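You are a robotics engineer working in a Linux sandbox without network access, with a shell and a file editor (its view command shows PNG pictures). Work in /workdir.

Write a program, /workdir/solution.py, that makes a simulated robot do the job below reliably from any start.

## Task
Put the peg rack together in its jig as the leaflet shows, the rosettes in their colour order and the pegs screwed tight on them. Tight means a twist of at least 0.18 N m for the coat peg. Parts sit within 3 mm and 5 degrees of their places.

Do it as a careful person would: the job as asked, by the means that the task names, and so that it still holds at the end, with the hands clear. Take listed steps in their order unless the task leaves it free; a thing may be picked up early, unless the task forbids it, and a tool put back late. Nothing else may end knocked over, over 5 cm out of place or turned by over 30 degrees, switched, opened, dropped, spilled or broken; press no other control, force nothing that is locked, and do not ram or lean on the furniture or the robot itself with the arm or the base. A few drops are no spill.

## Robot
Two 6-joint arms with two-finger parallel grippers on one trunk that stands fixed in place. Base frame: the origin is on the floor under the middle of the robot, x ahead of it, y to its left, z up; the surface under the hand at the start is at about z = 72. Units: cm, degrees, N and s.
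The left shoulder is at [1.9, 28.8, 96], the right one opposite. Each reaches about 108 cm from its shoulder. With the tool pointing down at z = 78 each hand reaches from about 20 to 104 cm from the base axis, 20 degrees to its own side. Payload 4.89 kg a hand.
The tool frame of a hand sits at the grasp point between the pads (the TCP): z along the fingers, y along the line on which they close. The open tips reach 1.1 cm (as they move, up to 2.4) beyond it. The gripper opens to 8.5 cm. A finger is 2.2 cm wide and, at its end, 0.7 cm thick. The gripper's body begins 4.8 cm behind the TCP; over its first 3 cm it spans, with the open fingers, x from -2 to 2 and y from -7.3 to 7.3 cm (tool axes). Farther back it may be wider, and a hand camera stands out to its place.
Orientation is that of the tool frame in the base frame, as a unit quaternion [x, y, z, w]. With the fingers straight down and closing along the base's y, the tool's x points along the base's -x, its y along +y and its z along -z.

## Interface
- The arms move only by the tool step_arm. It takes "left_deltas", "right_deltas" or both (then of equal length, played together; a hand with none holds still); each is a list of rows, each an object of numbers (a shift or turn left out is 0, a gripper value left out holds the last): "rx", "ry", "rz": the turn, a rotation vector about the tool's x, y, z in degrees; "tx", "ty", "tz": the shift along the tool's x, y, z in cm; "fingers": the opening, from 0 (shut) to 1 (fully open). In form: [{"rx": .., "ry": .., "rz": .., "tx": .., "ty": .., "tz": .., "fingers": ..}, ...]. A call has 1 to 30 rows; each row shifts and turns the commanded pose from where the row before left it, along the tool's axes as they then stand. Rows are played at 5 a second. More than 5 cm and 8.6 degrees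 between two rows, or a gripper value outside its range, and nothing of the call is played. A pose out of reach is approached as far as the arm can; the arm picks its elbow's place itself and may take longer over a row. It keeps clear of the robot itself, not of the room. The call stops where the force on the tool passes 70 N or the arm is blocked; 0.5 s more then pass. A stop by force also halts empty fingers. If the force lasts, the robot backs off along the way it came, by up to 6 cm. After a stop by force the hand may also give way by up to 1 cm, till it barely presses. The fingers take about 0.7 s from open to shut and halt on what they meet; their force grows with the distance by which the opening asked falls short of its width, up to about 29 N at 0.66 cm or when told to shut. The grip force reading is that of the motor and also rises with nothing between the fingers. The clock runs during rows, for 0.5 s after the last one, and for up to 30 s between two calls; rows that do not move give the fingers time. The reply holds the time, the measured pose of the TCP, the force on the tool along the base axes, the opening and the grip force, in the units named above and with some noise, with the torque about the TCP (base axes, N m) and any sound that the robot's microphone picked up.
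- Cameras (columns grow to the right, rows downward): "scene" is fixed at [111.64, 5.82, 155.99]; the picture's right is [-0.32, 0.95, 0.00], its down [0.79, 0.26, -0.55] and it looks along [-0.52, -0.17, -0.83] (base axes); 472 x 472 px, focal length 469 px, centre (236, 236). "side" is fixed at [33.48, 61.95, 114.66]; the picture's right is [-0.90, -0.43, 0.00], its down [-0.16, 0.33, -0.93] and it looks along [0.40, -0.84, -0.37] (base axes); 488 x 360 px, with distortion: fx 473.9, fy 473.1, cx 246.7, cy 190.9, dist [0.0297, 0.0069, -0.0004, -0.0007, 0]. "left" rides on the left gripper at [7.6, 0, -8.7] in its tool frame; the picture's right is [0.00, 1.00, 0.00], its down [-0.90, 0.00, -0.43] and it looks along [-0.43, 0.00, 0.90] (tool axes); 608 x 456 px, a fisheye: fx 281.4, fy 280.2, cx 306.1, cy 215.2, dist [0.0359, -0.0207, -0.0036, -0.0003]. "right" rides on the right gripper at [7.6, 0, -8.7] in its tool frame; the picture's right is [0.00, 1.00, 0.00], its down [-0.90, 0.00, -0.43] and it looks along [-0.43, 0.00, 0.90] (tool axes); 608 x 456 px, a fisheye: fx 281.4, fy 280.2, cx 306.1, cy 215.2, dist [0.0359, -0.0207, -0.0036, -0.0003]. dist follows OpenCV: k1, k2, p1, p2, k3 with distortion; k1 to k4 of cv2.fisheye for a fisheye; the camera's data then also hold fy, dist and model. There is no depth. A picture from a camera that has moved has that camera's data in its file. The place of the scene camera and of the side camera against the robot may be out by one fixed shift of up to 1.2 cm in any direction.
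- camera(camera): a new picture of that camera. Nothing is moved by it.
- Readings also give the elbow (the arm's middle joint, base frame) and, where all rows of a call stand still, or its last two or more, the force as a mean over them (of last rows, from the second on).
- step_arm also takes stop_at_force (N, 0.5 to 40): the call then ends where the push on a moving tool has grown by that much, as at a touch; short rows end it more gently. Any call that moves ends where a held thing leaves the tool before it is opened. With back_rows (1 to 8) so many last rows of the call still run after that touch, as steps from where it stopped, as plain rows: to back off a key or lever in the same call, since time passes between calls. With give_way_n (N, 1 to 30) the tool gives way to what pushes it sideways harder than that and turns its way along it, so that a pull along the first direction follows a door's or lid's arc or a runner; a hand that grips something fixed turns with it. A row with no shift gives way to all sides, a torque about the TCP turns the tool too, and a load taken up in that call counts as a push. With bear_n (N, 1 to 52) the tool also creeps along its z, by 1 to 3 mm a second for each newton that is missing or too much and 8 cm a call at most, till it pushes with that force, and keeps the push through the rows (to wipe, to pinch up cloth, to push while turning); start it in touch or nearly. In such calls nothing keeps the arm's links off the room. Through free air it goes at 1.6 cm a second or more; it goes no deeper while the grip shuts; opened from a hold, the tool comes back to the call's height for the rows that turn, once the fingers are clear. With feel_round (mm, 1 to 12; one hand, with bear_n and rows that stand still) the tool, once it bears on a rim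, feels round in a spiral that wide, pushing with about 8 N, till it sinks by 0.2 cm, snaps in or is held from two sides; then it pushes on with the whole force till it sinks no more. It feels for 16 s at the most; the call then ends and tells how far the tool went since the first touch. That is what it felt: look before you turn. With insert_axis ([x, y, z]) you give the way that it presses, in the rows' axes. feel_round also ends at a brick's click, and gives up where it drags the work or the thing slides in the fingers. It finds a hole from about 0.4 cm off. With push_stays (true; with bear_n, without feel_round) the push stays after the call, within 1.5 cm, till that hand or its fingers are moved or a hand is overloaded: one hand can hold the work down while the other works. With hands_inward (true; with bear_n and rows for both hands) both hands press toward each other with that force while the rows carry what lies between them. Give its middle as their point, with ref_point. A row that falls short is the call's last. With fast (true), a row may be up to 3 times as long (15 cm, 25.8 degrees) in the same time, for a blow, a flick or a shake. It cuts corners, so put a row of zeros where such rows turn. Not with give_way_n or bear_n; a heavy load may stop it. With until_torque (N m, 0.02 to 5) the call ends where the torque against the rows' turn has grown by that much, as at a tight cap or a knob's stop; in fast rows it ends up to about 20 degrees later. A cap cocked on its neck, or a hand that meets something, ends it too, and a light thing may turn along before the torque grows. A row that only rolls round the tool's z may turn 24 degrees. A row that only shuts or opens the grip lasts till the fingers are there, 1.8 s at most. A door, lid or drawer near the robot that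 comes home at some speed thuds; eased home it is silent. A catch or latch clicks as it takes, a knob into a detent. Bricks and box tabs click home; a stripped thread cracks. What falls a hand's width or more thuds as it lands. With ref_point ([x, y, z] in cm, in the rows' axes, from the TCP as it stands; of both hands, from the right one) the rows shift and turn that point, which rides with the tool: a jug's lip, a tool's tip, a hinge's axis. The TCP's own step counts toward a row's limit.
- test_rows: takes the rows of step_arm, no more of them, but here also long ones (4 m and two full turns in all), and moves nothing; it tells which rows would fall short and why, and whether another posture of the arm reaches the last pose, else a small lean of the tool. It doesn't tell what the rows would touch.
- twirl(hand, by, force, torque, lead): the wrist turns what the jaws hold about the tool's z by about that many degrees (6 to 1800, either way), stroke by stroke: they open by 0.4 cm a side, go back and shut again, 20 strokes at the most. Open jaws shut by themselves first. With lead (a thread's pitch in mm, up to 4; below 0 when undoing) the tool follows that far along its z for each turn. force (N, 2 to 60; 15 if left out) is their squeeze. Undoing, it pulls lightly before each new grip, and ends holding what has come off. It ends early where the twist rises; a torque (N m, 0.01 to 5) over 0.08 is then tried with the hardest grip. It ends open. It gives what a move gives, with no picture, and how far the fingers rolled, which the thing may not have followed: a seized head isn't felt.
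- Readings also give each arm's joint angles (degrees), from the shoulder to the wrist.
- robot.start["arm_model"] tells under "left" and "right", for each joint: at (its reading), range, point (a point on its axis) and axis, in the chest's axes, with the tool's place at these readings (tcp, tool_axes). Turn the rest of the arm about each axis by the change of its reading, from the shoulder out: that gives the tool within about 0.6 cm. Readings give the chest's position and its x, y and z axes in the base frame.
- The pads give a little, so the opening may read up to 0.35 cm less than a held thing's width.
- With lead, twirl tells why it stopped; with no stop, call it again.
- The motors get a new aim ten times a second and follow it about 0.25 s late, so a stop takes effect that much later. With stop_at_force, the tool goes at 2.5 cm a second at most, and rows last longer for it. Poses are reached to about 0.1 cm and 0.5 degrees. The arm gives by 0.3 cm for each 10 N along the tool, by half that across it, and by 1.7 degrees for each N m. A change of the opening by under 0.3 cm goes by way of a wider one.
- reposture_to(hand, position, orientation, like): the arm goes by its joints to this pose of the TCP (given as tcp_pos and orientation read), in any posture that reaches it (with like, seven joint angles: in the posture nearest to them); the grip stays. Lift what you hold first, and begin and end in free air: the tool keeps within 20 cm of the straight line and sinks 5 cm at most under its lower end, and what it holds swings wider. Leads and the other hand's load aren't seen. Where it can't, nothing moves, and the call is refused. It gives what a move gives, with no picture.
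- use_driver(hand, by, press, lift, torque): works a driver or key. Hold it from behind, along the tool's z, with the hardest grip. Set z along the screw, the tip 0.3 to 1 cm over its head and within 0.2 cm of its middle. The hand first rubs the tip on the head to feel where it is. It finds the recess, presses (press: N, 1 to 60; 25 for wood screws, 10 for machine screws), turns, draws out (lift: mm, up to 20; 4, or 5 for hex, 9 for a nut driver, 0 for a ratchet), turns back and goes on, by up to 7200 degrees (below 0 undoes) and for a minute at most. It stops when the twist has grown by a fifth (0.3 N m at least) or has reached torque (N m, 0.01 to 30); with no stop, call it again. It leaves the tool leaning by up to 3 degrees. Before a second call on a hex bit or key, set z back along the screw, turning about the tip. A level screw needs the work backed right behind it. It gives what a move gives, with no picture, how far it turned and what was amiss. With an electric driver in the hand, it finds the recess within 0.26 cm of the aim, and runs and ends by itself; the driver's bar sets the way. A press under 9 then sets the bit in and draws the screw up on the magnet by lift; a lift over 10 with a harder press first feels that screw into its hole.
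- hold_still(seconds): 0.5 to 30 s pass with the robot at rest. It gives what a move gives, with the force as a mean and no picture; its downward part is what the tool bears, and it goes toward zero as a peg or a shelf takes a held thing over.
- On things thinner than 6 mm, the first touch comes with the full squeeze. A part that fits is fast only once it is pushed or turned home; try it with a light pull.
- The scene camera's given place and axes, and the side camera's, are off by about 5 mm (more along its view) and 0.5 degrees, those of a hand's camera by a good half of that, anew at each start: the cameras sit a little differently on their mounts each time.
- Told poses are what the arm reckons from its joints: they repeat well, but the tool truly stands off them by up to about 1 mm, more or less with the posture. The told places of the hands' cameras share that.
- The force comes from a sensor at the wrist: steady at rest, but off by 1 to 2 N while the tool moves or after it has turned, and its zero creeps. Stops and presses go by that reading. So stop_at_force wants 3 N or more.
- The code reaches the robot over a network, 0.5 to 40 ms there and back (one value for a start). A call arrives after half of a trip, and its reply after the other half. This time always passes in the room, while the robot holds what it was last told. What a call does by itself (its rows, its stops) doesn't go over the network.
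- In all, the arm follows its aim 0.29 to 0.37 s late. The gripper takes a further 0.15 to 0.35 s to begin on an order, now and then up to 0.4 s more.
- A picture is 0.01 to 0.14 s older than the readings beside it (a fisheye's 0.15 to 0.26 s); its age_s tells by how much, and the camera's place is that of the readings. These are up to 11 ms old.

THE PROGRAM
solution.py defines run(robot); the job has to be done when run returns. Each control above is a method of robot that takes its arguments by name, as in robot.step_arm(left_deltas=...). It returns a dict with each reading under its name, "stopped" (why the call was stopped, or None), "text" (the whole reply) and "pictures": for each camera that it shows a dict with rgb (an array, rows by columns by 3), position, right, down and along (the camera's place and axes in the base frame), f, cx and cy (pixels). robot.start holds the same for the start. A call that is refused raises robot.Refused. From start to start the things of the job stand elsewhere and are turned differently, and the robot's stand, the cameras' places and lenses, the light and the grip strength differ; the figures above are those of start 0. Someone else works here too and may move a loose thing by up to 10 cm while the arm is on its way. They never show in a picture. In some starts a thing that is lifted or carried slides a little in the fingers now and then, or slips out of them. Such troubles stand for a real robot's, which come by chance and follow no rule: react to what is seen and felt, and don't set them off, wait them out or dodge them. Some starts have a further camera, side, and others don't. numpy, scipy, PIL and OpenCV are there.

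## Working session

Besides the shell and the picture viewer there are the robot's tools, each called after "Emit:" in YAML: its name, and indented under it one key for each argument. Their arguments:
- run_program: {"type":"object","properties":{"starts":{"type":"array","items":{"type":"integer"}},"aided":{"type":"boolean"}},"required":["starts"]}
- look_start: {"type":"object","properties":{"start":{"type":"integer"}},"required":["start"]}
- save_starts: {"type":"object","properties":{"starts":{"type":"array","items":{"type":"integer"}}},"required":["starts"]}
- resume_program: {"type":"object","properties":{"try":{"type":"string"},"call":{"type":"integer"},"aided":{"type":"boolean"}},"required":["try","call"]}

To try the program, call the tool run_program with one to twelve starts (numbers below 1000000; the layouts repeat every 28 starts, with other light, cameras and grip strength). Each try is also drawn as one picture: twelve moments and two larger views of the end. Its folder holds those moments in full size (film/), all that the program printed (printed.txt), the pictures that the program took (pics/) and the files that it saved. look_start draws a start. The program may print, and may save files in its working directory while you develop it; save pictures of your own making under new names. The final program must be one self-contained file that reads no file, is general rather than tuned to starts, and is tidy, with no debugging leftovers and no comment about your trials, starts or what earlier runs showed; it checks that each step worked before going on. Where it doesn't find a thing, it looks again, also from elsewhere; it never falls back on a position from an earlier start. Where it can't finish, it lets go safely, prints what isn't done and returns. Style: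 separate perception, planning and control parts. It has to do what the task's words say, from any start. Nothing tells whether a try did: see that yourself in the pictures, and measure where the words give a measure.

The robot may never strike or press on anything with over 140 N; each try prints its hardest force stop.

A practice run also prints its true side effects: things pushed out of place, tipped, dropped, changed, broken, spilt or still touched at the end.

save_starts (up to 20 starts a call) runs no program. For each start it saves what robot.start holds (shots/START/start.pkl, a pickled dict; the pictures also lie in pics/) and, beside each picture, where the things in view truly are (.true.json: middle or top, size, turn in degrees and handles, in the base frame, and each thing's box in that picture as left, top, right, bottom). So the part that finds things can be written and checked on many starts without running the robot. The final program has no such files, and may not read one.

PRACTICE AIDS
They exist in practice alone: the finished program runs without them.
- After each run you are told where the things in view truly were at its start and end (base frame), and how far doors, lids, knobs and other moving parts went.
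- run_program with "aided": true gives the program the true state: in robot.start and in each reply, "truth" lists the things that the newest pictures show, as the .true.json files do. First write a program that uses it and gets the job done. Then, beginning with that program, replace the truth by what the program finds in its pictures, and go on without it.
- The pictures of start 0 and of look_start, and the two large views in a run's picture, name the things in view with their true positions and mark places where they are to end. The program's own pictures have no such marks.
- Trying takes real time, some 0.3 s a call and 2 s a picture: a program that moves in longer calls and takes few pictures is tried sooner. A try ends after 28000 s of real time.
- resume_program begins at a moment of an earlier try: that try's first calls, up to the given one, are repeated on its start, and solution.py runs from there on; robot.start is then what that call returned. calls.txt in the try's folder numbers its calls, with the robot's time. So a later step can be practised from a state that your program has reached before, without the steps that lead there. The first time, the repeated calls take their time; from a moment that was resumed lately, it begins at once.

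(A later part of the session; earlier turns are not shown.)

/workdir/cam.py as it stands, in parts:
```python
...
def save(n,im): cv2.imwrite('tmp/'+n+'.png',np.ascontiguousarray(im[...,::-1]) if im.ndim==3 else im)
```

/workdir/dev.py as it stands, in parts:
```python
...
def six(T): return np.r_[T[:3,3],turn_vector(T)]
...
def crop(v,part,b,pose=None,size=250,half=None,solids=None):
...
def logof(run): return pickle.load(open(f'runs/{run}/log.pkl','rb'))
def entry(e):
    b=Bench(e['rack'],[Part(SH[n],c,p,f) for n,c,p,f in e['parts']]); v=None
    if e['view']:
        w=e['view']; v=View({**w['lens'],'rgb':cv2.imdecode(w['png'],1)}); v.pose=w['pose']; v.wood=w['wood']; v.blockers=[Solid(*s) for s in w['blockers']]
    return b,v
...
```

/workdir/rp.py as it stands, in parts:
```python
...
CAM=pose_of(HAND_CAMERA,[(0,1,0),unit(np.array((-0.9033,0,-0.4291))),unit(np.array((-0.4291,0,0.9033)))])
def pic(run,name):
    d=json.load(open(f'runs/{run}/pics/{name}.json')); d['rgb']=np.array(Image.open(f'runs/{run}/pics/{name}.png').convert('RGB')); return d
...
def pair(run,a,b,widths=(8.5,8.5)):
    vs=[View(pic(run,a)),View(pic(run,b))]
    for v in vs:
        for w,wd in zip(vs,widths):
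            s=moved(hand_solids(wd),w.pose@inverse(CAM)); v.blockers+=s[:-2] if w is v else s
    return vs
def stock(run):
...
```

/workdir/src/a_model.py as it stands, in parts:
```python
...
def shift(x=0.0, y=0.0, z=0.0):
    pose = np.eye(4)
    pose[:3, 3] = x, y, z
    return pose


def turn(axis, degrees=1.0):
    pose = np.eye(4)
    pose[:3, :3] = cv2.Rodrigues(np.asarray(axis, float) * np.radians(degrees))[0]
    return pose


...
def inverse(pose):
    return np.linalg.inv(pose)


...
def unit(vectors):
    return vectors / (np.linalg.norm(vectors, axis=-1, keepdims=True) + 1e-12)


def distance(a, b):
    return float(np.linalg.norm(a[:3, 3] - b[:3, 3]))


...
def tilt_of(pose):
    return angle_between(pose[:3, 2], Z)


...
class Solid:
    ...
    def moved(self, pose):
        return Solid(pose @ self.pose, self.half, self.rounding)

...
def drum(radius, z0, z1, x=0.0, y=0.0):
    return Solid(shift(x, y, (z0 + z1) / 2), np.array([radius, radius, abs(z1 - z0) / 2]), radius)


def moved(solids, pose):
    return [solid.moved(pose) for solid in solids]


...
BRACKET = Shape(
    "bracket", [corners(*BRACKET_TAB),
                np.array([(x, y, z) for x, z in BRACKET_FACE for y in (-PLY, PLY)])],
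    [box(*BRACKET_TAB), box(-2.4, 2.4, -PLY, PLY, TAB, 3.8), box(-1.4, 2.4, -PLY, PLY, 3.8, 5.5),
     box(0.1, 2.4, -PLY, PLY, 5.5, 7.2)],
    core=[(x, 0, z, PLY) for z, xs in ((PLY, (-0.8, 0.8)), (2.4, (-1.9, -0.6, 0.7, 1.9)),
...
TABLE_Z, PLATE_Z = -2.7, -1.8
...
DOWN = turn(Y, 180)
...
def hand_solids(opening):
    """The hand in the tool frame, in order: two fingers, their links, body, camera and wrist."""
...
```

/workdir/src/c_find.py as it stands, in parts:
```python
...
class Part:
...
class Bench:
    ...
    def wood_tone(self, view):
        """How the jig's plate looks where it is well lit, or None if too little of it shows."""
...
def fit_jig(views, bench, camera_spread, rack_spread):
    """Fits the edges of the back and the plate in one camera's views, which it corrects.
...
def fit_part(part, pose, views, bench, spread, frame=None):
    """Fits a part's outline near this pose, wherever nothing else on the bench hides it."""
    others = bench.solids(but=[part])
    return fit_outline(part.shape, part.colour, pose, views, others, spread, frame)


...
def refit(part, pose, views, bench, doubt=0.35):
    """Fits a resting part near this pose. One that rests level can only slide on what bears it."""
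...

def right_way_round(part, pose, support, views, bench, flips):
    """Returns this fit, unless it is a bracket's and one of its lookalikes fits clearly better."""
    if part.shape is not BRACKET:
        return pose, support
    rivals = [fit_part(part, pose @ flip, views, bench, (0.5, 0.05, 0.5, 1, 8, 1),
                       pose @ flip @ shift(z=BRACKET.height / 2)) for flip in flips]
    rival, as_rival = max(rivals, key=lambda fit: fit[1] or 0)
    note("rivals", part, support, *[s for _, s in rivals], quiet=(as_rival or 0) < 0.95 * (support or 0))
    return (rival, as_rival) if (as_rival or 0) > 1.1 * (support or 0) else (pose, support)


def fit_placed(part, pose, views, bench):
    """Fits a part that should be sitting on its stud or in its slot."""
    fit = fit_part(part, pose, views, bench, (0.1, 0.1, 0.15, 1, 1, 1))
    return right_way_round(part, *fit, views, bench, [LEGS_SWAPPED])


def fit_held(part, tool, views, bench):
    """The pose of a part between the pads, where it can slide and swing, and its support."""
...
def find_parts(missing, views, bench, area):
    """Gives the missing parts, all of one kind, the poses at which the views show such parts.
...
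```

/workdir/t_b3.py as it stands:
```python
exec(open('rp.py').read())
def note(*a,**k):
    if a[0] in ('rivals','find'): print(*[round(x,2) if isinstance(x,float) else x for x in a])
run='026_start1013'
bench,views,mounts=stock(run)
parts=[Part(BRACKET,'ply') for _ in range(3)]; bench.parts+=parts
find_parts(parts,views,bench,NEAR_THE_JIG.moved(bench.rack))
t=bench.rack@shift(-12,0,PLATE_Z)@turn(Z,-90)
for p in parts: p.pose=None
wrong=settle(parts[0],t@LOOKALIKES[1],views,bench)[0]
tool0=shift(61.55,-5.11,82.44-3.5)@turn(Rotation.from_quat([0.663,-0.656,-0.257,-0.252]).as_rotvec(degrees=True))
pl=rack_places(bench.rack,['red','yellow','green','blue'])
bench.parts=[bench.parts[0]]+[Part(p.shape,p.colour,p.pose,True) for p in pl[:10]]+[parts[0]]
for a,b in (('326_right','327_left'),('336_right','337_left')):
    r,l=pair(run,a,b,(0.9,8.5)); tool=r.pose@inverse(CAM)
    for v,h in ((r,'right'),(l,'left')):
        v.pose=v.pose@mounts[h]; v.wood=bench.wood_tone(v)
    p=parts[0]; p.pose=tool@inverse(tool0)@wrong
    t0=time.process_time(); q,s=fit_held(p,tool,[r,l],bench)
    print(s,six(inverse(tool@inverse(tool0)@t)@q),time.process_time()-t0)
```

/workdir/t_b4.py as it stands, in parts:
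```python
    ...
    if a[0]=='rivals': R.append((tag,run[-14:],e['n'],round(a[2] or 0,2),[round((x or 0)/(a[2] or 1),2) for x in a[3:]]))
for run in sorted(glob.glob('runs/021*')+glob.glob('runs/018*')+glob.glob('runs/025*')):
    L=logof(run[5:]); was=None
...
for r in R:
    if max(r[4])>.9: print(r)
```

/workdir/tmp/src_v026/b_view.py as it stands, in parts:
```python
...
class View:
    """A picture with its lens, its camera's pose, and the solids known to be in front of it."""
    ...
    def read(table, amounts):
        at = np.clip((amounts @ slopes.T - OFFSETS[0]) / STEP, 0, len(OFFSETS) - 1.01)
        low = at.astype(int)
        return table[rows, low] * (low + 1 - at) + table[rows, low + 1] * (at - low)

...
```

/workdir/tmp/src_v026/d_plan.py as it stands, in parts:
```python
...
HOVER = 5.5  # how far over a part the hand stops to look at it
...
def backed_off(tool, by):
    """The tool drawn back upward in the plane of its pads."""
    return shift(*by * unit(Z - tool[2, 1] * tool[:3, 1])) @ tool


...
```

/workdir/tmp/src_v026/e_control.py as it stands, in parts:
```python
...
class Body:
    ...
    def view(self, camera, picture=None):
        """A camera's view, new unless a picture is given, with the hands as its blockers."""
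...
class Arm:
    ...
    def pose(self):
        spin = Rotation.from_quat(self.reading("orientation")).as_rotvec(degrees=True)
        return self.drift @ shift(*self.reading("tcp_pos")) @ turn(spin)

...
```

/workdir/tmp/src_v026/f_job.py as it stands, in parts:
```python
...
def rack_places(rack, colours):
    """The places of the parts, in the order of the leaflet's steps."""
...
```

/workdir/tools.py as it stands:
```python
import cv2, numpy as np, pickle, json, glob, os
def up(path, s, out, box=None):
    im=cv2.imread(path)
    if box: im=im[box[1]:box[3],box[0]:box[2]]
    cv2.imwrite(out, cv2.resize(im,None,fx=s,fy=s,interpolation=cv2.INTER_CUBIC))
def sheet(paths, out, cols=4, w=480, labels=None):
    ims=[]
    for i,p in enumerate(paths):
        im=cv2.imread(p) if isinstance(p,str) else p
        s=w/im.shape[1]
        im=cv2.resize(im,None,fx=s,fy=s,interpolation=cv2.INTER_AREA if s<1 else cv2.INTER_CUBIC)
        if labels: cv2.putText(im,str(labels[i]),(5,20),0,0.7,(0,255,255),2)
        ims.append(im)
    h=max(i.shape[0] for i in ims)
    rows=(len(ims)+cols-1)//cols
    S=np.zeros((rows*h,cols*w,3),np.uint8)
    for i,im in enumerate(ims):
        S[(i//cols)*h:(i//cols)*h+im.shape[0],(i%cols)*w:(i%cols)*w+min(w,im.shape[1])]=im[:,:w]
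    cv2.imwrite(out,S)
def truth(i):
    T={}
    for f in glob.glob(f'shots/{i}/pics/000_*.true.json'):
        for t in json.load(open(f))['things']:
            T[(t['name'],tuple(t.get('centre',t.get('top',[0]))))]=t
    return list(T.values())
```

Emit:
run_program:
  starts: [1016,1017,1018,1019,1020,1021,1022,1023]

```text
start 1016: the program ran to its end; ended at 588 s after 298 calls; force stops 0; side effects: none; picture: runs/028_start1016/film.png
truly, at the start (base frame, cm): red rosette middle [69.5, 24.0, 74.3], turned -90.0 degrees; yellow rosette middle [57.5, 24.0, 74.3], turned -90.0 degrees; green rosette middle [75.5, 24.0, 74.3], turned -90.0 degrees; blue rosette middle [63.5, 24.0, 74.3], turned -90.0 degrees; shelf bracket middle [56.5, 6.0, 76.5], turned -90.0 degrees; shelf bracket middle [56.5, -3.0, 76.5], turned -90.0 degrees; shelf bracket middle [56.5, -12.0, 76.5], turned -90.0 degrees; rack shelf middle [78.3, -3.0, 77.1], turned -90.0 degrees; coat peg middle [57.8, -22.4, 75.7], turned -147.0 degrees; coat peg middle [59.4, -30.9, 75.7], turned -105.0 degrees; coat peg middle [60.3, -36.0, 74.8], turned 26.0 degrees; coat peg middle [78.6, -27.7, 75.7], turned 21.0 degrees; rack back middle [68.5, -3.0, 74.7], turned -90.0 degrees; rack jig middle [66.5, -3.0, 73.3], turned -90.0 degrees; tin of wax middle [80.5, -53.0, 74.0], turned -90.0 degrees; polishing cloth middle [95.4, -33.9, 72.1], its own corners [[81.6, -38.0, 72.1], [82.0, -38.2, 72.3], [98.1, -20.3, 72.3], [98.0, -20.2, 72.1]], 52% lying open
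truly, at the end (base frame, cm): red rosette middle [65.7, 10.6, 75.1], turned -91.0 degrees; yellow rosette middle [65.7, 2.6, 75.1], turned -91.0 degrees; green rosette middle [65.7, -8.5, 75.1], turned -91.0 degrees; blue rosette middle [65.8, -16.5, 75.1], turned -91.0 degrees; shelf bracket middle [69.7, 15.0, 76.9], turned 0.0 degrees; shelf bracket middle [69.8, -21.0, 76.9], turned 0.0 degrees; shelf bracket middle [69.8, -3.0, 76.9], turned 0.0 degrees; rack shelf middle [72.7, -2.9, 77.5], turned -90.0 degrees; coat peg middle [65.7, 10.5, 78.3], turned -161.0 degrees; coat peg middle [65.7, 2.5, 78.3], turned -75.0 degrees; coat peg middle [65.7, -8.5, 78.3], turned 12.0 degrees; coat peg middle [65.7, -16.5, 78.3], turned 65.0 degrees; sanding block middle [80.0, 36.5, 73.5], turned -2.0 degrees; small scrubbing brush middle [79.5, 44.3, 73.7], turned 2.0 degrees; tin of wax middle [80.5, -53.0, 74.0], turned -90.0 degrees; rack back middle [68.5, -3.0, 74.7], turned -90.0 degrees
A peg is screwed on with 0.28 N m.
A peg is screwed on with 0.28 N m.
A peg is screwed on with 0.28 N m.
A peg is screwed on with 0.28 N m.
The rack is assembled.

start 1017: the program ran to its end; ended at 674 s after 350 calls; force stops 0; side effects: none; picture: runs/028_start1017/film.png
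truly, at the start (base frame, cm): red rosette middle [74.5, 29.0, 74.3], turned -90.0 degrees; yellow rosette middle [62.5, 29.0, 74.3], turned -90.0 degrees; green rosette middle [80.5, 29.0, 74.3], turned -90.0 degrees; blue rosette middle [68.5, 29.0, 74.3], turned -90.0 degrees; shelf bracket middle [61.5, 11.0, 76.5], turned -90.0 degrees; shelf bracket middle [61.5, 2.0, 76.5], turned -90.0 degrees; shelf bracket middle [61.5, -7.0, 76.5], turned -90.0 degrees; rack shelf middle [83.3, 2.0, 77.1], turned -90.0 degrees; coat peg middle [61.8, -32.9, 73.2], turned 6.0 degrees; coat peg middle [64.0, -15.9, 75.7], turned 10.0 degrees; coat peg middle [80.8, -21.6, 75.7], turned -180.0 degrees; coat peg middle [91.8, -22.1, 74.8], turned -19.0 degrees; rack back middle [73.5, 2.0, 74.7], turned -90.0 degrees; rack jig middle [71.5, 2.0, 73.3], turned -90.0 degrees
truly, at the end (base frame, cm): red rosette middle [70.7, 15.6, 75.1], turned -92.0 degrees; yellow rosette middle [70.7, 7.6, 75.1], turned -91.0 degrees; green rosette middle [70.7, -3.4, 75.1], turned -104.0 degrees; blue rosette middle [70.7, -11.4, 75.1], turned -91.0 degrees; shelf bracket middle [74.7, 20.1, 76.9], turned 0.0 degrees; shelf bracket middle [74.7, 2.1, 76.9], turned 0.0 degrees; shelf bracket middle [74.7, -15.9, 76.9], turned 0.0 degrees; rack shelf middle [77.7, 2.1, 77.5], turned -90.0 degrees; coat peg middle [70.7, -11.4, 78.3], turned -126.0 degrees; coat peg middle [70.7, 15.6, 78.3], turned 13.0 degrees; coat peg middle [70.7, 7.6, 78.3], turned 134.0 degrees; coat peg middle [70.7, -3.4, 78.3], turned -32.0 degrees; sanding block middle [85.0, 41.5, 73.5], turned -2.0 degrees; small scrubbing brush middle [84.5, 49.3, 73.7], turned 2.0 degrees; tin of wax middle [85.5, -48.0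, 74.0], turned -90.0 degrees; rack back middle [73.5, 2.1, 74.7], turned -90.0 degrees
truly, parts that move: mist button slides from 0 (shut) to 5 (open) mm: -0 at the start, -0 to -0 on the way, -0 at the end
A peg is screwed on with 0.28 N m.
A peg is screwed on with 0.28 N m.
A peg is screwed on with 0.28 N m.
A peg is screwed on with 0.28 N m.
Trouble: the bracket slipped out of the fingers.
Trouble: the bracket has slid too far in the fingers.
The rack is assembled.

start 1018: the program ran to its end; ended at 662 s after 321 calls; force stops 0; side effects: none; picture: runs/028_start1018/film.png
truly, at the start (base frame, cm): red rosette middle [69.5, 24.0, 74.3], turned -90.0 degrees; yellow rosette middle [57.5, 24.0, 74.3], turned -90.0 degrees; green rosette middle [75.5, 24.0, 74.3], turned -90.0 degrees; blue rosette middle [63.5, 24.0, 74.3], turned -90.0 degrees; shelf bracket middle [56.5, 6.0, 76.5], turned -90.0 degrees; shelf bracket middle [56.5, -3.0, 76.5], turned -90.0 degrees; shelf bracket middle [56.5, -12.0, 76.5], turned -90.0 degrees; rack shelf middle [78.3, -3.0, 77.1], turned -90.0 degrees; coat peg middle [71.5, -37.8, 73.2], turned 6.0 degrees; coat peg middle [61.2, -34.8, 75.7], turned 16.0 degrees; coat peg middle [57.6, -22.0, 75.7], turned 73.0 degrees; coat peg middle [79.0, -39.5, 74.8], turned 146.0 degrees; sanding block middle [80.0, 36.5, 73.5], turned -2.0 degrees; mist button middle [103.7, 28.3, 96.6], slid to -0.0 (shut 0.0, open 0.5); rack leaflet middle [92.9, 4.7, 86.2], turned -85.0 degrees; small scrubbing brush middle [79.5, 44.3, 73.7], turned 2.0 degrees
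truly, at the end (base frame, cm): red rosette middle [65.8, 10.5, 75.1], turned -91.0 degrees; yellow rosette middle [65.7, 2.5, 75.1], turned -89.0 degrees; green rosette middle [65.7, -8.5, 75.1], turned -90.0 degrees; blue rosette middle [65.8, -16.5, 75.1], turned -90.0 degrees; shelf bracket middle [69.7, 15.0, 76.9], turned 0.0 degrees; shelf bracket middle [69.7, -21.0, 76.9], turned 0.0 degrees; shelf bracket middle [69.8, -3.0, 76.9], turned 0.0 degrees; rack shelf middle [72.7, -3.0, 77.5], turned -90.0 degrees; coat peg middle [65.7, -16.5, 78.3], turned -120.0 degrees; coat peg middle [65.7, 2.5, 78.3], turned 4.0 degrees; coat peg middle [65.7, 10.5, 78.3], turned 57.0 degrees; coat peg middle [65.7, -8.5, 78.3], turned 131.0 degrees; sanding block middle [80.0, 36.5, 73.5], turned -2.0 degrees; small scrubbing brush middle [79.5, 44.3, 73.7], turned 2.0 degrees; tin of wax middle [80.5, -53.0, 74.0], turned -90.0 degrees; rack back middle [68.5, -3.0, 74.7], turned -90.0 degrees
truly, parts that move: mist button slides from 0 (shut) to 5 (open) mm: -0 at the start, -0 to -0 on the way, -0 at the end; spray cleaner trigger turns from 0 (shut) to 20 (open) degrees: -0 at the start, -0 to -0 on the way, -0 at the end
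A peg is screwed on with 0.26 N m.
A peg is screwed on with 0.26 N m.
A peg is screwed on with 0.28 N m.
A peg is screwed on with 0.26 N m.
The rack is assembled.

start 1019: the program ran to its end; ended at 662 s after 319 calls; force stops 0; side effects: none; picture: runs/028_start1019/film.png
truly, at the start (base frame, cm): red rosette middle [69.5, 29.0, 74.3], turned -90.0 degrees; yellow rosette middle [57.5, 29.0, 74.3], turned -90.0 degrees; green rosette middle [75.5, 29.0, 74.3], turned -90.0 degrees; blue rosette middle [63.5, 29.0, 74.3], turned -90.0 degrees; shelf bracket middle [56.5, 11.0, 76.5], turned -90.0 degrees; shelf bracket middle [56.5, 2.0, 76.5], turned -90.0 degrees; shelf bracket middle [56.5, -7.0, 76.5], turned -90.0 degrees; rack shelf middle [78.3, 2.0, 77.1], turned -90.0 degrees; coat peg middle [75.9, -26.3, 75.7], turned -1.0 degrees; coat peg middle [59.2, -32.8, 73.2], turned 12.0 degrees; coat peg middle [65.3, -22.4, 75.7], turned -70.0 degrees; coat peg middle [78.4, -21.5, 75.7], turned -46.0 degrees; sanding block middle [80.0, 41.5, 73.5], turned -2.0 degrees; small scrubbing brush middle [79.5, 49.3, 73.7], turned 2.0 degrees; rack leaflet middle [90.9, 8.2, 86.2], turned -86.0 degrees; rack back middle [68.5, 2.0, 74.7], turned -90.0 degrees
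truly, at the end (base frame, cm): red rosette middle [65.7, 15.5, 75.1], turned -91.0 degrees; yellow rosette middle [65.7, 7.6, 75.1], turned -93.0 degrees; green rosette middle [65.7, -3.5, 75.1], turned -90.0 degrees; blue rosette middle [65.7, -11.5, 75.1], turned -91.0 degrees; shelf bracket middle [69.7, 20.0, 76.9], turned 1.0 degrees; shelf bracket middle [69.7, -16.0, 76.9], turned 0.0 degrees; shelf bracket middle [69.7, 2.0, 76.9], turned 0.0 degrees; rack shelf middle [72.7, 2.1, 77.5], turned -90.0 degrees; coat peg middle [65.7, 7.5, 78.3], turned -45.0 degrees; coat peg middle [65.7, -11.5, 78.3], turned -42.0 degrees; coat peg middle [65.7, 15.5, 78.3], turned -89.0 degrees; coat peg middle [65.7, -3.5, 78.3], turned -135.0 degrees; sanding block middle [80.0, 41.5, 73.5], turned -2.0 degrees; small scrubbing brush middle [79.5, 49.3, 73.7], turned 2.0 degrees; tin of wax middle [80.5, -48.0, 74.0], turned -90.0 degrees; rack back middle [68.5, 2.0, 74.7], turned -90.0 degrees
A peg is screwed on with 0.26 N m.
A peg is screwed on with 0.26 N m.
A peg is screwed on with 0.28 N m.
A peg is screwed on with 0.26 N m.
The rack is assembled.

start 1020: the program ran to its end; ended at 655 s after 318 calls; force stops 0; side effects: none; picture: runs/028_start1020/film.png
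truly, at the start (base frame, cm): red rosette middle [64.5, 29.0, 74.3], turned -90.0 degrees; yellow rosette middle [52.5, 29.0, 74.3], turned -90.0 degrees; green rosette middle [70.5, 29.0, 74.3], turned -90.0 degrees; blue rosette middle [58.5, 29.0, 74.3], turned -90.0 degrees; shelf bracket middle [51.5, 11.0, 76.5], turned -90.0 degrees; shelf bracket middle [51.5, 2.0, 76.5], turned -90.0 degrees; shelf bracket middle [51.5, -7.0, 76.5], turned -90.0 degrees; rack shelf middle [73.3, 2.0, 77.1], turned -90.0 degrees; coat peg middle [44.9, -32.6, 73.2], turned 0.0 degrees; coat peg middle [51.4, -19.8, 75.7], turned -100.0 degrees; coat peg middle [47.1, 0.2, 74.8], turned 81.0 degrees; coat peg middle [72.4, -29.3, 75.7], turned -154.0 degrees; sanding block middle [75.0, 41.5, 73.5], turned -2.0 degrees; small scrubbing brush middle [74.5, 49.3, 73.7], turned 2.0 degrees; rack back middle [63.5, 2.0, 74.7], turned -90.0 degrees; rack jig middle [61.5, 2.0, 73.3], turned -90.0 degrees
truly, at the end (base frame, cm): red rosette middle [60.7, 15.4, 75.1], turned -90.0 degrees; yellow rosette middle [60.7, 7.4, 75.1], turned -92.0 degrees; green rosette middle [60.7, -3.6, 75.1], turned -92.0 degrees; blue rosette middle [60.8, -11.6, 75.1], turned -91.0 degrees; shelf bracket middle [64.6, 20.0, 76.9], turned 0.0 degrees; shelf bracket middle [64.7, -16.0, 76.9], turned 0.0 degrees; shelf bracket middle [64.7, 1.9, 76.9], turned 0.0 degrees; rack shelf middle [67.6, 1.9, 77.5], turned -90.0 degrees; coat peg middle [60.7, -11.6, 78.3], turned -37.0 degrees; coat peg middle [60.7, 7.4, 78.3], turned -113.0 degrees; coat peg middle [60.7, 15.4, 78.3], turned 65.0 degrees; coat peg middle [60.7, -3.6, 78.3], turned -170.0 degrees; sanding block middle [75.0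, 41.5, 73.5], turned -2.0 degrees; small scrubbing brush middle [74.5, 49.3, 73.7], turned 2.0 degrees; tin of wax middle [75.5, -48.0, 74.0], turned -90.0 degrees; rack back middle [63.5, 2.0, 74.7], turned -90.0 degrees
A peg is screwed on with 0.28 N m.
A peg is screwed on with 0.28 N m.
A peg is screwed on with 0.28 N m.
A peg is screwed on with 0.28 N m.
The rack is assembled.

start 1021: the program ran to its end; ended at 839 s after 395 calls; force stops 0; side effects: none; picture: runs/028_start1021/film.png
truly, at the start (base frame, cm): red rosette middle [84.5, 24.0, 74.3], turned -90.0 degrees; yellow rosette middle [72.5, 24.0, 74.3], turned -90.0 degrees; green rosette middle [90.5, 24.0, 74.3], turned -90.0 degrees; blue rosette middle [78.5, 24.0, 74.3], turned -90.0 degrees; shelf bracket middle [71.5, 6.0, 76.5], turned -90.0 degrees; shelf bracket middle [71.5, -3.0, 76.5], turned -90.0 degrees; shelf bracket middle [71.5, -12.0, 76.5], turned -90.0 degrees; rack shelf middle [93.3, -3.0, 77.1], turned -90.0 degrees; coat peg middle [71.3, -33.4, 75.7], turned -14.0 degrees; coat peg middle [72.8, -25.3, 75.7], turned 80.0 degrees; coat peg middle [95.6, -37.9, 73.2], turned 1.0 degrees; coat peg middle [94.0, -27.4, 75.7], turned 143.0 degrees; sanding block middle [95.0, 36.5, 73.5], turned -2.0 degrees; small scrubbing brush middle [94.5, 44.3, 73.7], turned 2.0 degrees; sponge middle [94.5, 52.2, 73.6]
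truly, at the end (base frame, cm): red rosette middle [80.7, 10.5, 75.1], turned -90.0 degrees; yellow rosette middle [80.7, 2.5, 75.1], turned -91.0 degrees; green rosette middle [80.7, -8.5, 75.1], turned -104.0 degrees; blue rosette middle [80.7, -16.5, 75.1], turned -90.0 degrees; shelf bracket middle [84.7, 15.0, 76.9], turned 0.0 degrees; shelf bracket middle [84.7, -21.0, 76.9], turned 0.0 degrees; shelf bracket middle [84.6, -3.0, 76.9], turned 0.0 degrees; rack shelf middle [87.6, -3.0, 77.5], turned -90.0 degrees; coat peg middle [80.7, 2.5, 78.3], turned -31.0 degrees; coat peg middle [80.7, 10.5, 78.3], turned 65.0 degrees; coat peg middle [80.7, -16.5, 78.3], turned 128.0 degrees; coat peg middle [80.7, -8.5, 78.3], turned 172.0 degrees; sanding block middle [95.0, 36.5, 73.5], turned -2.0 degrees; small scrubbing brush middle [94.5, 44.3, 73.7], turned 2.0 degrees; tin of wax middle [95.5, -53.0, 74.0], turned -90.0 degrees; rack back middle [83.5, -3.0, 74.7], turned -90.0 degrees
A peg is screwed on with 0.26 N m.
A peg is screwed on with 0.22 N m.
A peg is screwed on with 0.24 N m.
A peg is screwed on with 0.24 N m.
The rack is assembled.

start 1022: the program ran to its end; ended at 737 s after 357 calls; force stops 0; side effects: none; picture: runs/028_start1022/film.png
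truly, at the start (base frame, cm): red rosette middle [74.5, 39.0, 74.3], turned -90.0 degrees; yellow rosette middle [62.5, 39.0, 74.3], turned -90.0 degrees; green rosette middle [80.5, 39.0, 74.3], turned -90.0 degrees; blue rosette middle [68.5, 39.0, 74.3], turned -90.0 degrees; shelf bracket middle [61.5, 21.0, 76.5], turned -90.0 degrees; shelf bracket middle [61.5, 12.0, 76.5], turned -90.0 degrees; shelf bracket middle [61.5, 3.0, 76.5], turned -90.0 degrees; rack shelf middle [83.3, 12.0, 77.1], turned -90.0 degrees; coat peg middle [82.5, -15.2, 75.7], turned -14.0 degrees; coat peg middle [72.5, -16.6, 75.7], turned 10.0 degrees; coat peg middle [58.3, 4.7, 75.7], turned 4.0 degrees; coat peg middle [82.1, -23.8, 74.8], turned -85.0 degrees; rack back middle [73.5, 12.0, 74.7], turned -90.0 degrees; rack jig middle [71.5, 12.0, 73.3], turned -90.0 degrees; sanding block middle [85.0, 51.5, 73.5], turned -2.0 degrees
truly, at the end (base frame, cm): red rosette middle [70.8, 25.6, 75.1], turned -91.0 degrees; yellow rosette middle [70.8, 17.5, 75.1], turned -90.0 degrees; green rosette middle [70.8, 6.6, 75.1], turned -91.0 degrees; blue rosette middle [70.8, -1.4, 75.1], turned -92.0 degrees; shelf bracket middle [74.8, 30.1, 76.9], turned 0.0 degrees; shelf bracket middle [74.8, 12.1, 76.9], turned 1.0 degrees; shelf bracket middle [74.8, -6.0, 76.9], turned 0.0 degrees; rack shelf middle [77.8, 12.1, 77.5], turned -90.0 degrees; coat peg middle [70.8, 17.6, 78.3], turned -29.0 degrees; coat peg middle [70.8, 25.6, 78.3], turned -6.0 degrees; coat peg middle [70.8, -1.4, 78.3], turned -13.0 degrees; coat peg middle [70.8, 6.6, 78.3], turned -102.0 degrees; sanding block middle [85.0, 51.5, 73.5], turned -2.0 degrees; small scrubbing brush middle [84.5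, 59.3, 73.7], turned 2.0 degrees; tin of wax middle [85.5, -38.0, 74.0], turned -90.0 degrees; rack back middle [73.6, 12.1, 74.7], turned -90.0 degrees
truly, parts that move: spray cleaner trigger turns from 0 (shut) to 20 (open) degrees: -0 at the start, -0 to -0 on the way, -0 at the end
A peg is screwed on with 0.22 N m.
A peg is screwed on with 0.22 N m.
A peg is screwed on with 0.22 N m.
A peg is screwed on with 0.22 N m.
The rack is assembled.

start 1023: the program ran to its end; ended at 608 s after 295 calls; force stops 0; side effects: none; picture: runs/028_start1023/film.png
truly, at the start (base frame, cm): red rosette middle [74.5, 24.0, 74.3], turned -90.0 degrees; yellow rosette middle [62.5, 24.0, 74.3], turned -90.0 degrees; green rosette middle [80.5, 24.0, 74.3], turned -90.0 degrees; blue rosette middle [68.5, 24.0, 74.3], turned -90.0 degrees; shelf bracket middle [61.5, 6.0, 76.5], turned -90.0 degrees; shelf bracket middle [61.5, -3.0, 76.5], turned -90.0 degrees; shelf bracket middle [61.5, -12.0, 76.5], turned -90.0 degrees; rack shelf middle [83.3, -3.0, 77.1], turned -90.0 degrees; coat peg middle [69.7, -30.8, 75.7], turned -156.0 degrees; coat peg middle [60.3, -24.3, 75.7], turned -8.0 degrees; coat peg middle [74.5, -30.0, 75.7], turned -90.0 degrees; coat peg middle [81.0, -34.5, 75.7], turned 146.0 degrees; sanding block middle [85.0, 36.5, 73.5], turned -2.0 degrees; rack jig middle [71.5, -3.0, 73.3], turned -90.0 degrees; rack back middle [73.5, -3.0, 74.7], turned -90.0 degrees; small scrubbing brush middle [84.5, 44.3, 73.7], turned 2.0 degrees
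truly, at the end (base frame, cm): red rosette middle [70.8, 10.4, 75.1], turned -91.0 degrees; yellow rosette middle [70.8, 2.5, 75.1], turned -91.0 degrees; green rosette middle [70.8, -8.6, 75.1], turned -91.0 degrees; blue rosette middle [70.8, -16.5, 75.1], turned -91.0 degrees; shelf bracket middle [74.8, 14.9, 76.9], turned 0.0 degrees; shelf bracket middle [74.8, -21.1, 76.9], turned 0.0 degrees; shelf bracket middle [74.8, -3.1, 76.9], turned 0.0 degrees; rack shelf middle [77.7, -3.0, 77.5], turned -90.0 degrees; coat peg middle [70.8, -8.6, 78.3], turned -169.0 degrees; coat peg middle [70.8, 10.4, 78.3], turned -23.0 degrees; coat peg middle [70.8, 2.4, 78.3], turned -104.0 degrees; coat peg middle [70.8, -16.6, 78.3], turned 130.0 degrees; sanding block middle [85.0, 36.5, 73.5], turned -2.0 degrees; small scrubbing brush middle [84.5, 44.3, 73.7], turned 2.0 degrees; tin of wax middle [85.5, -53.0, 74.0], turned -90.0 degrees; rack back middle [73.6, -3.1, 74.7], turned -90.0 degrees
A peg is screwed on with 0.28 N m.
A peg is screwed on with 0.28 N m.
A peg is screwed on with 0.28 N m.
A peg is screwed on with 0.28 N m.
The rack is assembled.
```

```bash
cd /workdir; rm -rf tmp/src_v028; cp -r src tmp/src_v028; cp solution.py tmp/solution_v028.py; python3 -c "
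from PIL import Image, ImageDraw
import os
P='runs/028_start1017/pics/'
fs=sorted(f for f in os.listdir(P) if f.endswith('png'))
print(len(fs)); fs=fs[-35:-5]
W=Image.new('RGB',(1920,1200))
for i,f in enumerate(fs):
    c=Image.open(P+f).convert('RGB').crop((84,30,524,360)).resize((320,240),Image.LANCZOS)
    ImageDraw.Draw(c).text((3,3),f[:-4],fill=(0,255,255))
    W.paste(c,((i%6)*320,(i//6)*240))
W.save('tmp/o.png')
"
```

```text
85
```

View /workdir/tmp/o.png

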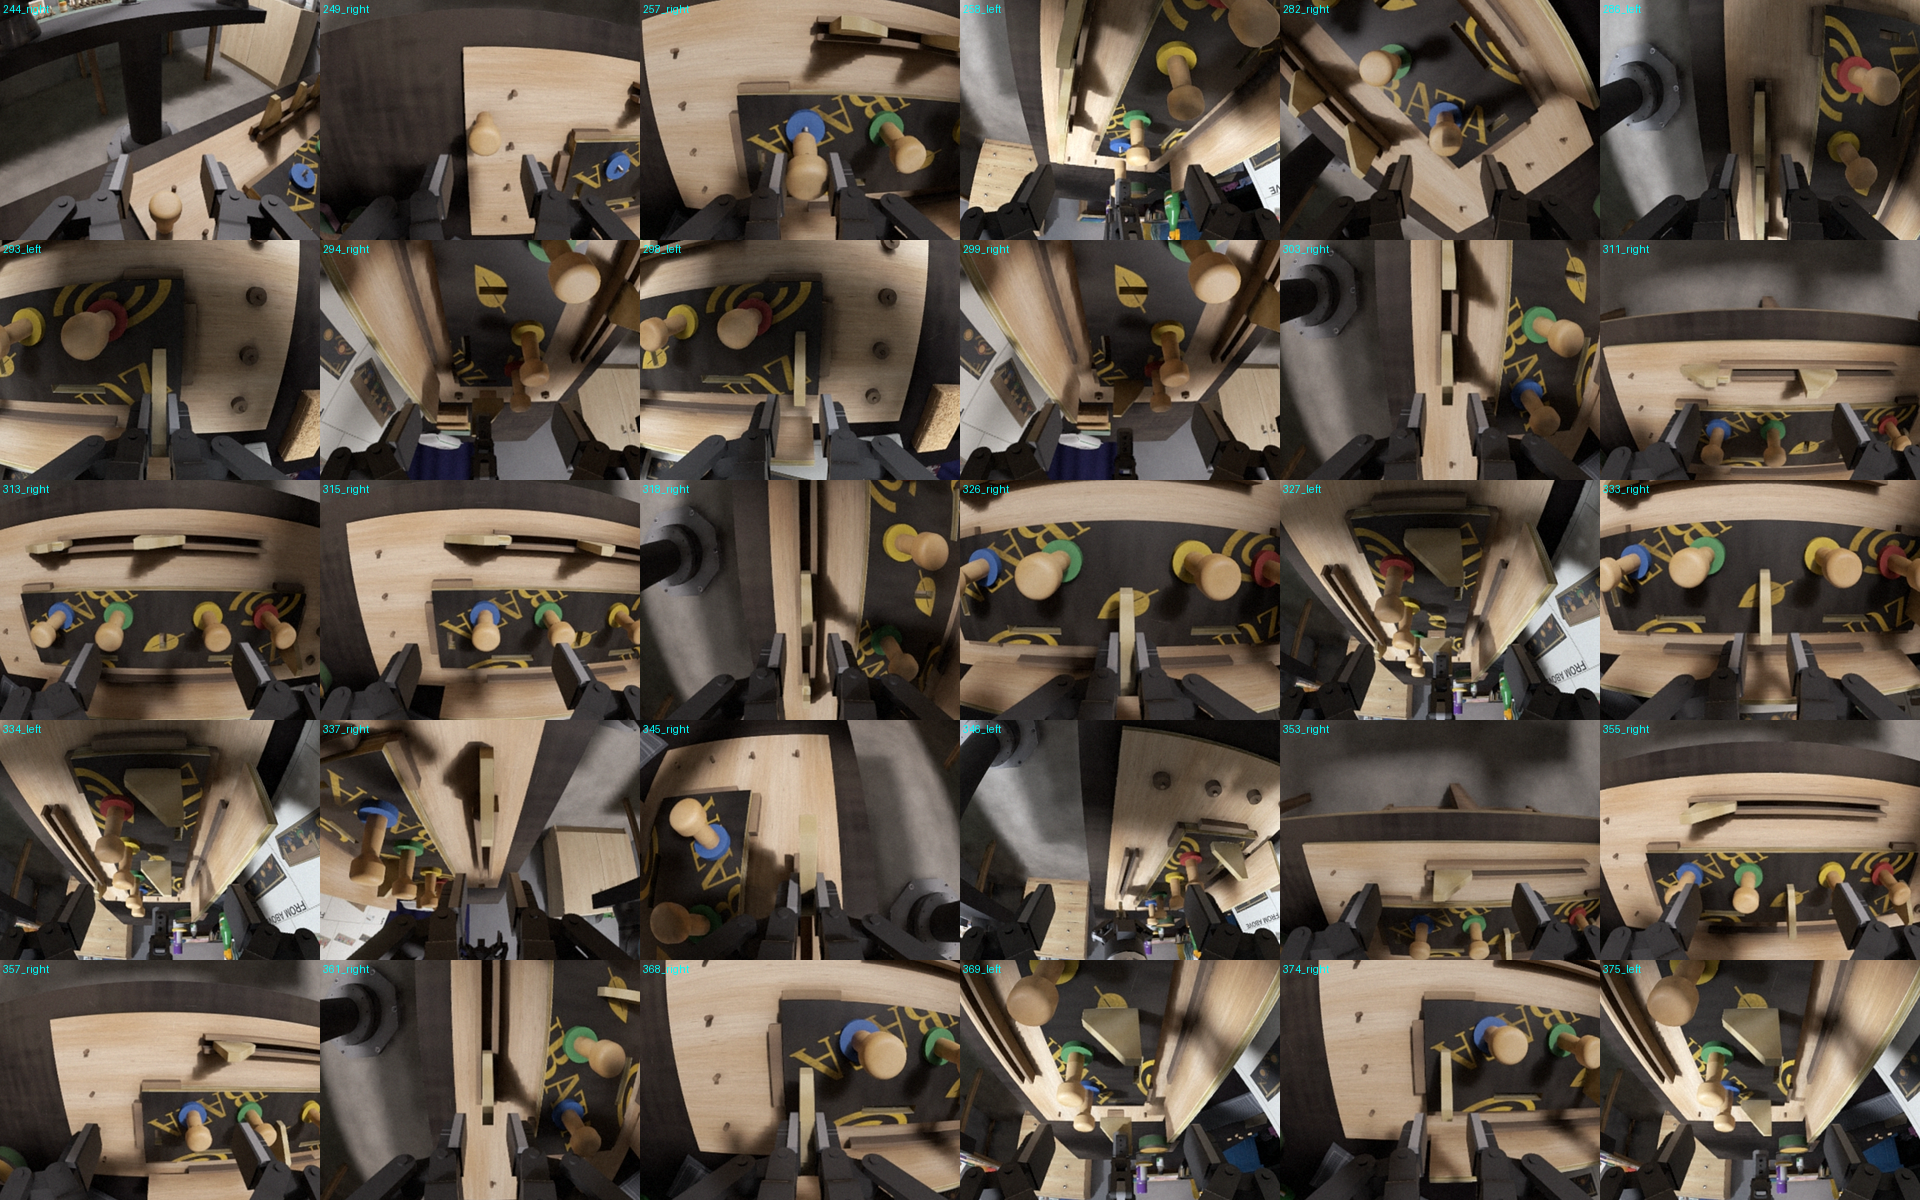

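```bash
cd /workdir && cat > t_b5.py <<'EOF'
exec(open('rp.py').read())
def note(*a,**k):
    if a[0] in ('rivals','find','held'): print(*[round(x,2) if isinstance(x,float) else x for x in a])
run='028_start1017'
bench,views,mounts=stock(run)
pl=rack_places(bench.rack,['red','yellow','green','blue'])
bench.parts+=[Part(p.shape,p.colour,p.pose,True) for p in pl[:9]]
def one(n,w=8.5):
    v=View(pic(run,n)); v.tool=v.pose@inverse(CAM); v.blockers=moved(hand_solids(w),v.tool)[:-2]; return v
def fix(v,h):
    v.pose=v.pose@mounts[h]; v.wood=bench.wood_tone(v)
    _,rack,s=fit_jig([v],bench,np.zeros(6),(.1,.1,0,0,0,.12)); v.pose=bench.rack@inverse(rack)@v.pose; return v
parts=[Part(BRACKET,'ply') for _ in range(2)]; bench.parts+=parts
parts[0].pose=bench.rack@shift(-12,0,PLATE_Z)@turn(Z,-90); p=parts[1]
find_parts([p],[fix(one(f'{n}_right'),'right') for n in (311,313,315)],bench,drum(17,-5,10,-12,-9).moved(bench.rack))
parts[0].pose=pl[9].pose
v=fix(one('337_right',3),'right'); grip=inverse(p.pose)@backed_off(v.tool,-HOVER)
p.pose,s=refit(p,p.pose,[v],bench,.2); print('relook',s)
r,l=pair(run,'345_right','346_left',(.9,8.5)); tool=r.pose@inverse(CAM)
p.pose=tool@inverse(grip); print(six(inverse(bench.rack)@p.pose),tilt_of(tool@DOWN))
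V=[fix(r,'right'),fix(l,'left')]
print([round(abs(unit(v.pose[:3,3]-p.middle)@p.pose[:3,1]),2) for v in V])
q,s=fit_held(p,tool,V,bench); print(s,six(inverse(bench.rack)@q))
C=[crop(v,p,bench,x,400) for v in V for x in (p.pose,q)]
cv2.imwrite('tmp/o.png',np.hstack([c for c in C if c is not None]))
EOF
python3 t_b5.py
```

```text
find bracket 0.35 [-12.01 -14.5    0.55] 90.0 True
relook 0.4417740809493244
[-11.96  -8.89   1.7   -0.15   0.25 -89.8 ] 44.90979265033768
[np.float64(0.01), np.float64(0.08)]
held bracket 0.24 [0.06 0.05 0.06 0.37 0.12 0.09]
held bracket 0.24 [0.04 0.05 0.17 0.41 0.41 0.12]
held bracket 0.24 [0.04 0.05 0.19 0.42 0.68 0.12]
rivals bracket 0.24 0.25 0.32 0.23
0.3178243774451722 [-12.02  -8.06   2.07  30.52 -30.19  87.89]
```

View /workdir/tmp/o.png

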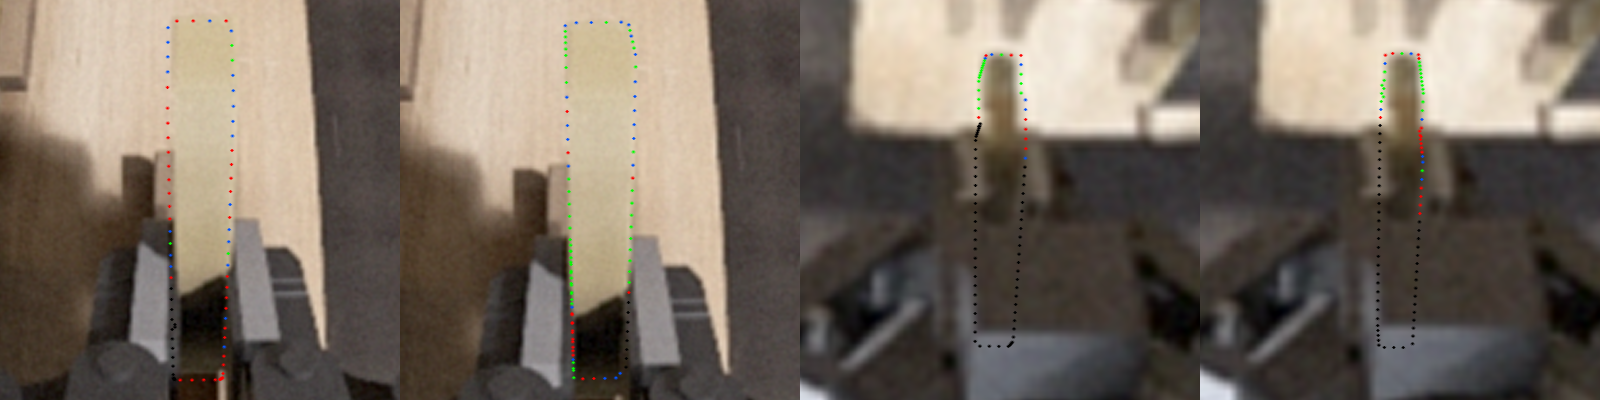

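```bash
cd /workdir && python3 - <<'EOF'
import sys,re
s=open('src/c_find.py').read()
a=s.index('def right_way_round'); b=s.index('def fit_placed')
s=s[:a]+'''def right_way_round(part, pose, support, views, bench, flips):
    """Returns this fit, unless a view of a bracket's face clearly favours a lookalike."""
    facing = max(abs(unit(view.pose[:3, 3] - pose[:3, 3]) @ pose[:3, 1]) for view in views)
    if part.shape is not BRACKET or facing < 0.4:
        return pose, support
    (_, again), *rivals = [fit_part(part, guess, views, bench, (0.5, 0.05, 0.5, 1, 8, 1),
                                    guess @ shift(z=BRACKET.height / 2))
                           for guess in (pose, *(pose @ flip for flip in flips))]
    rival, as_rival = max(rivals, key=lambda fit: fit[1] or 0)
    note("rivals", part, max(support or 0, again or 0), *[s for _, s in rivals], quiet=(as_rival or 0) < 0.95 * (support or 0))
    if (as_rival or 0) > 1.1 * max(support or 0, again or 0):
        return rival, as_rival
    return pose, support


'''+s[b:]
open('src/c_find.py','w').write(s)
t=open('t_b4.py').read()
t=t.replace("glob.glob('runs/021*')+glob.glob('runs/018*')+glob.glob('runs/025*')","sum((glob.glob(f'runs/{r}*') for r in sys.argv[1:]),[])").replace("if max(r[4])>.9:","if max(r[4])>.96:")
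open('t_b4.py','w').write(t)
EOF
python3 t_b3.py | tail -4; python3 t_b5.py | tail -1; (python3 t_b4.py 018 021 025 > tmp/a.txt & python3 t_b4.py 022 023 024 > tmp/b.txt; wait); cat tmp/a.txt tmp/b.txt
```

```text
rivals bracket 0.31 0.25 0.33 0.25
0.29314182224215524 [  -1.23   -0.02    0.7   -61.86    0.68 -168.53] 0.46102797199999657
rivals bracket 0.35 0.24 0.41 0.25
0.40586266318587383 [ 0.19 -0.04  0.09  0.56 -0.95  0.97] 0.6410025340000018
0.2378314116086735 [-11.99  -8.99   1.7    0.01  -0.1  -89.61]
held 51
[[0.66 0.86 0.66]
 [0.79 0.91 0.77]
 [0.84 0.98 0.87]]
placed 51
[[0.72]
 [0.77]
 [0.79]]
('held', 's/018_start100', 253, 0.28, [0.8, 0.98, 0.78])
held 65
[[0.7  0.86 0.69]
 [0.91 0.96 0.82]
 [1.39 1.17 1.13]]
placed 58
[[0.72]
 [0.79]
 [1.18]]
('held', 's/022_start400', 54, 0.22, [0.9, 1.04, 1.13])
('held', 's/022_start400', 58, 0.24, [0.92, 0.93, 0.99])
('held', 's/022_start401', 267, 0.39, [0.73, 0.97, 0.72])
('held', 's/022_start401', 284, 0.23, [0.71, 1.09, 0.66])
('held', 's/022_start401', 288, 0.18, [0.79, 1.17, 0.75])
('held', 's/022_start406', 107, 0.28, [1.01, 0.88, 0.82])
('held', 's/023_start410', 427, 0.26, [1.39, 0.84, 1.07])
('held', 's/023_start413', 361, 0.26, [0.72, 0.89, 0.99])
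('held', 's/023_start417', 424, 0.34, [1.08, 0.95, 0.81])
('held', 's/023_start417', 428, 0.37, [1.06, 0.9, 0.78])
('held', 's/023_start417', 432, 0.37, [1.04, 0.95, 0.77])
('placed', 's/023_start417', 437, 0.36, [1.18])
('held', 's/024_start424', 394, 0.26, [0.83, 1.02, 0.91])
```

```bash
cd /workdir && cat > t_b6.py <<'EOF'
exec(open('dev.py').read())
def note(*a,**k): pass
rows=[]
for run,n in (('022_start400',54),('022_start401',288),('023_start410',427)):
    L=logof(run); e,f=[next(x for x in L if x['n']==k and x['view']) for k in (n,n+1)]
    H=[h for h,a in e['arms'].items() if a[4] is not None]; tool,grip=e['arms'][H[0]][0],e['arms'][H[0]][4]
    b,v=entry(e); _,w=entry(f)
    p=min([p for p in b.parts if p.pose is not None],key=lambda p:distance(p.pose,tool@inverse(grip)))
    q,s=fit_held(p,tool,[v,w],b)
    C=[crop(u,p,b,x,300) for u in (v,w) for x in (p.pose,q)]
    rows.append(np.hstack([np.zeros((300,300,3),np.uint8) if c is None else c for c in C]))
cv2.imwrite('tmp/o.png',np.vstack(rows))
EOF
python3 t_b6.py
```

```text
(no output)
```

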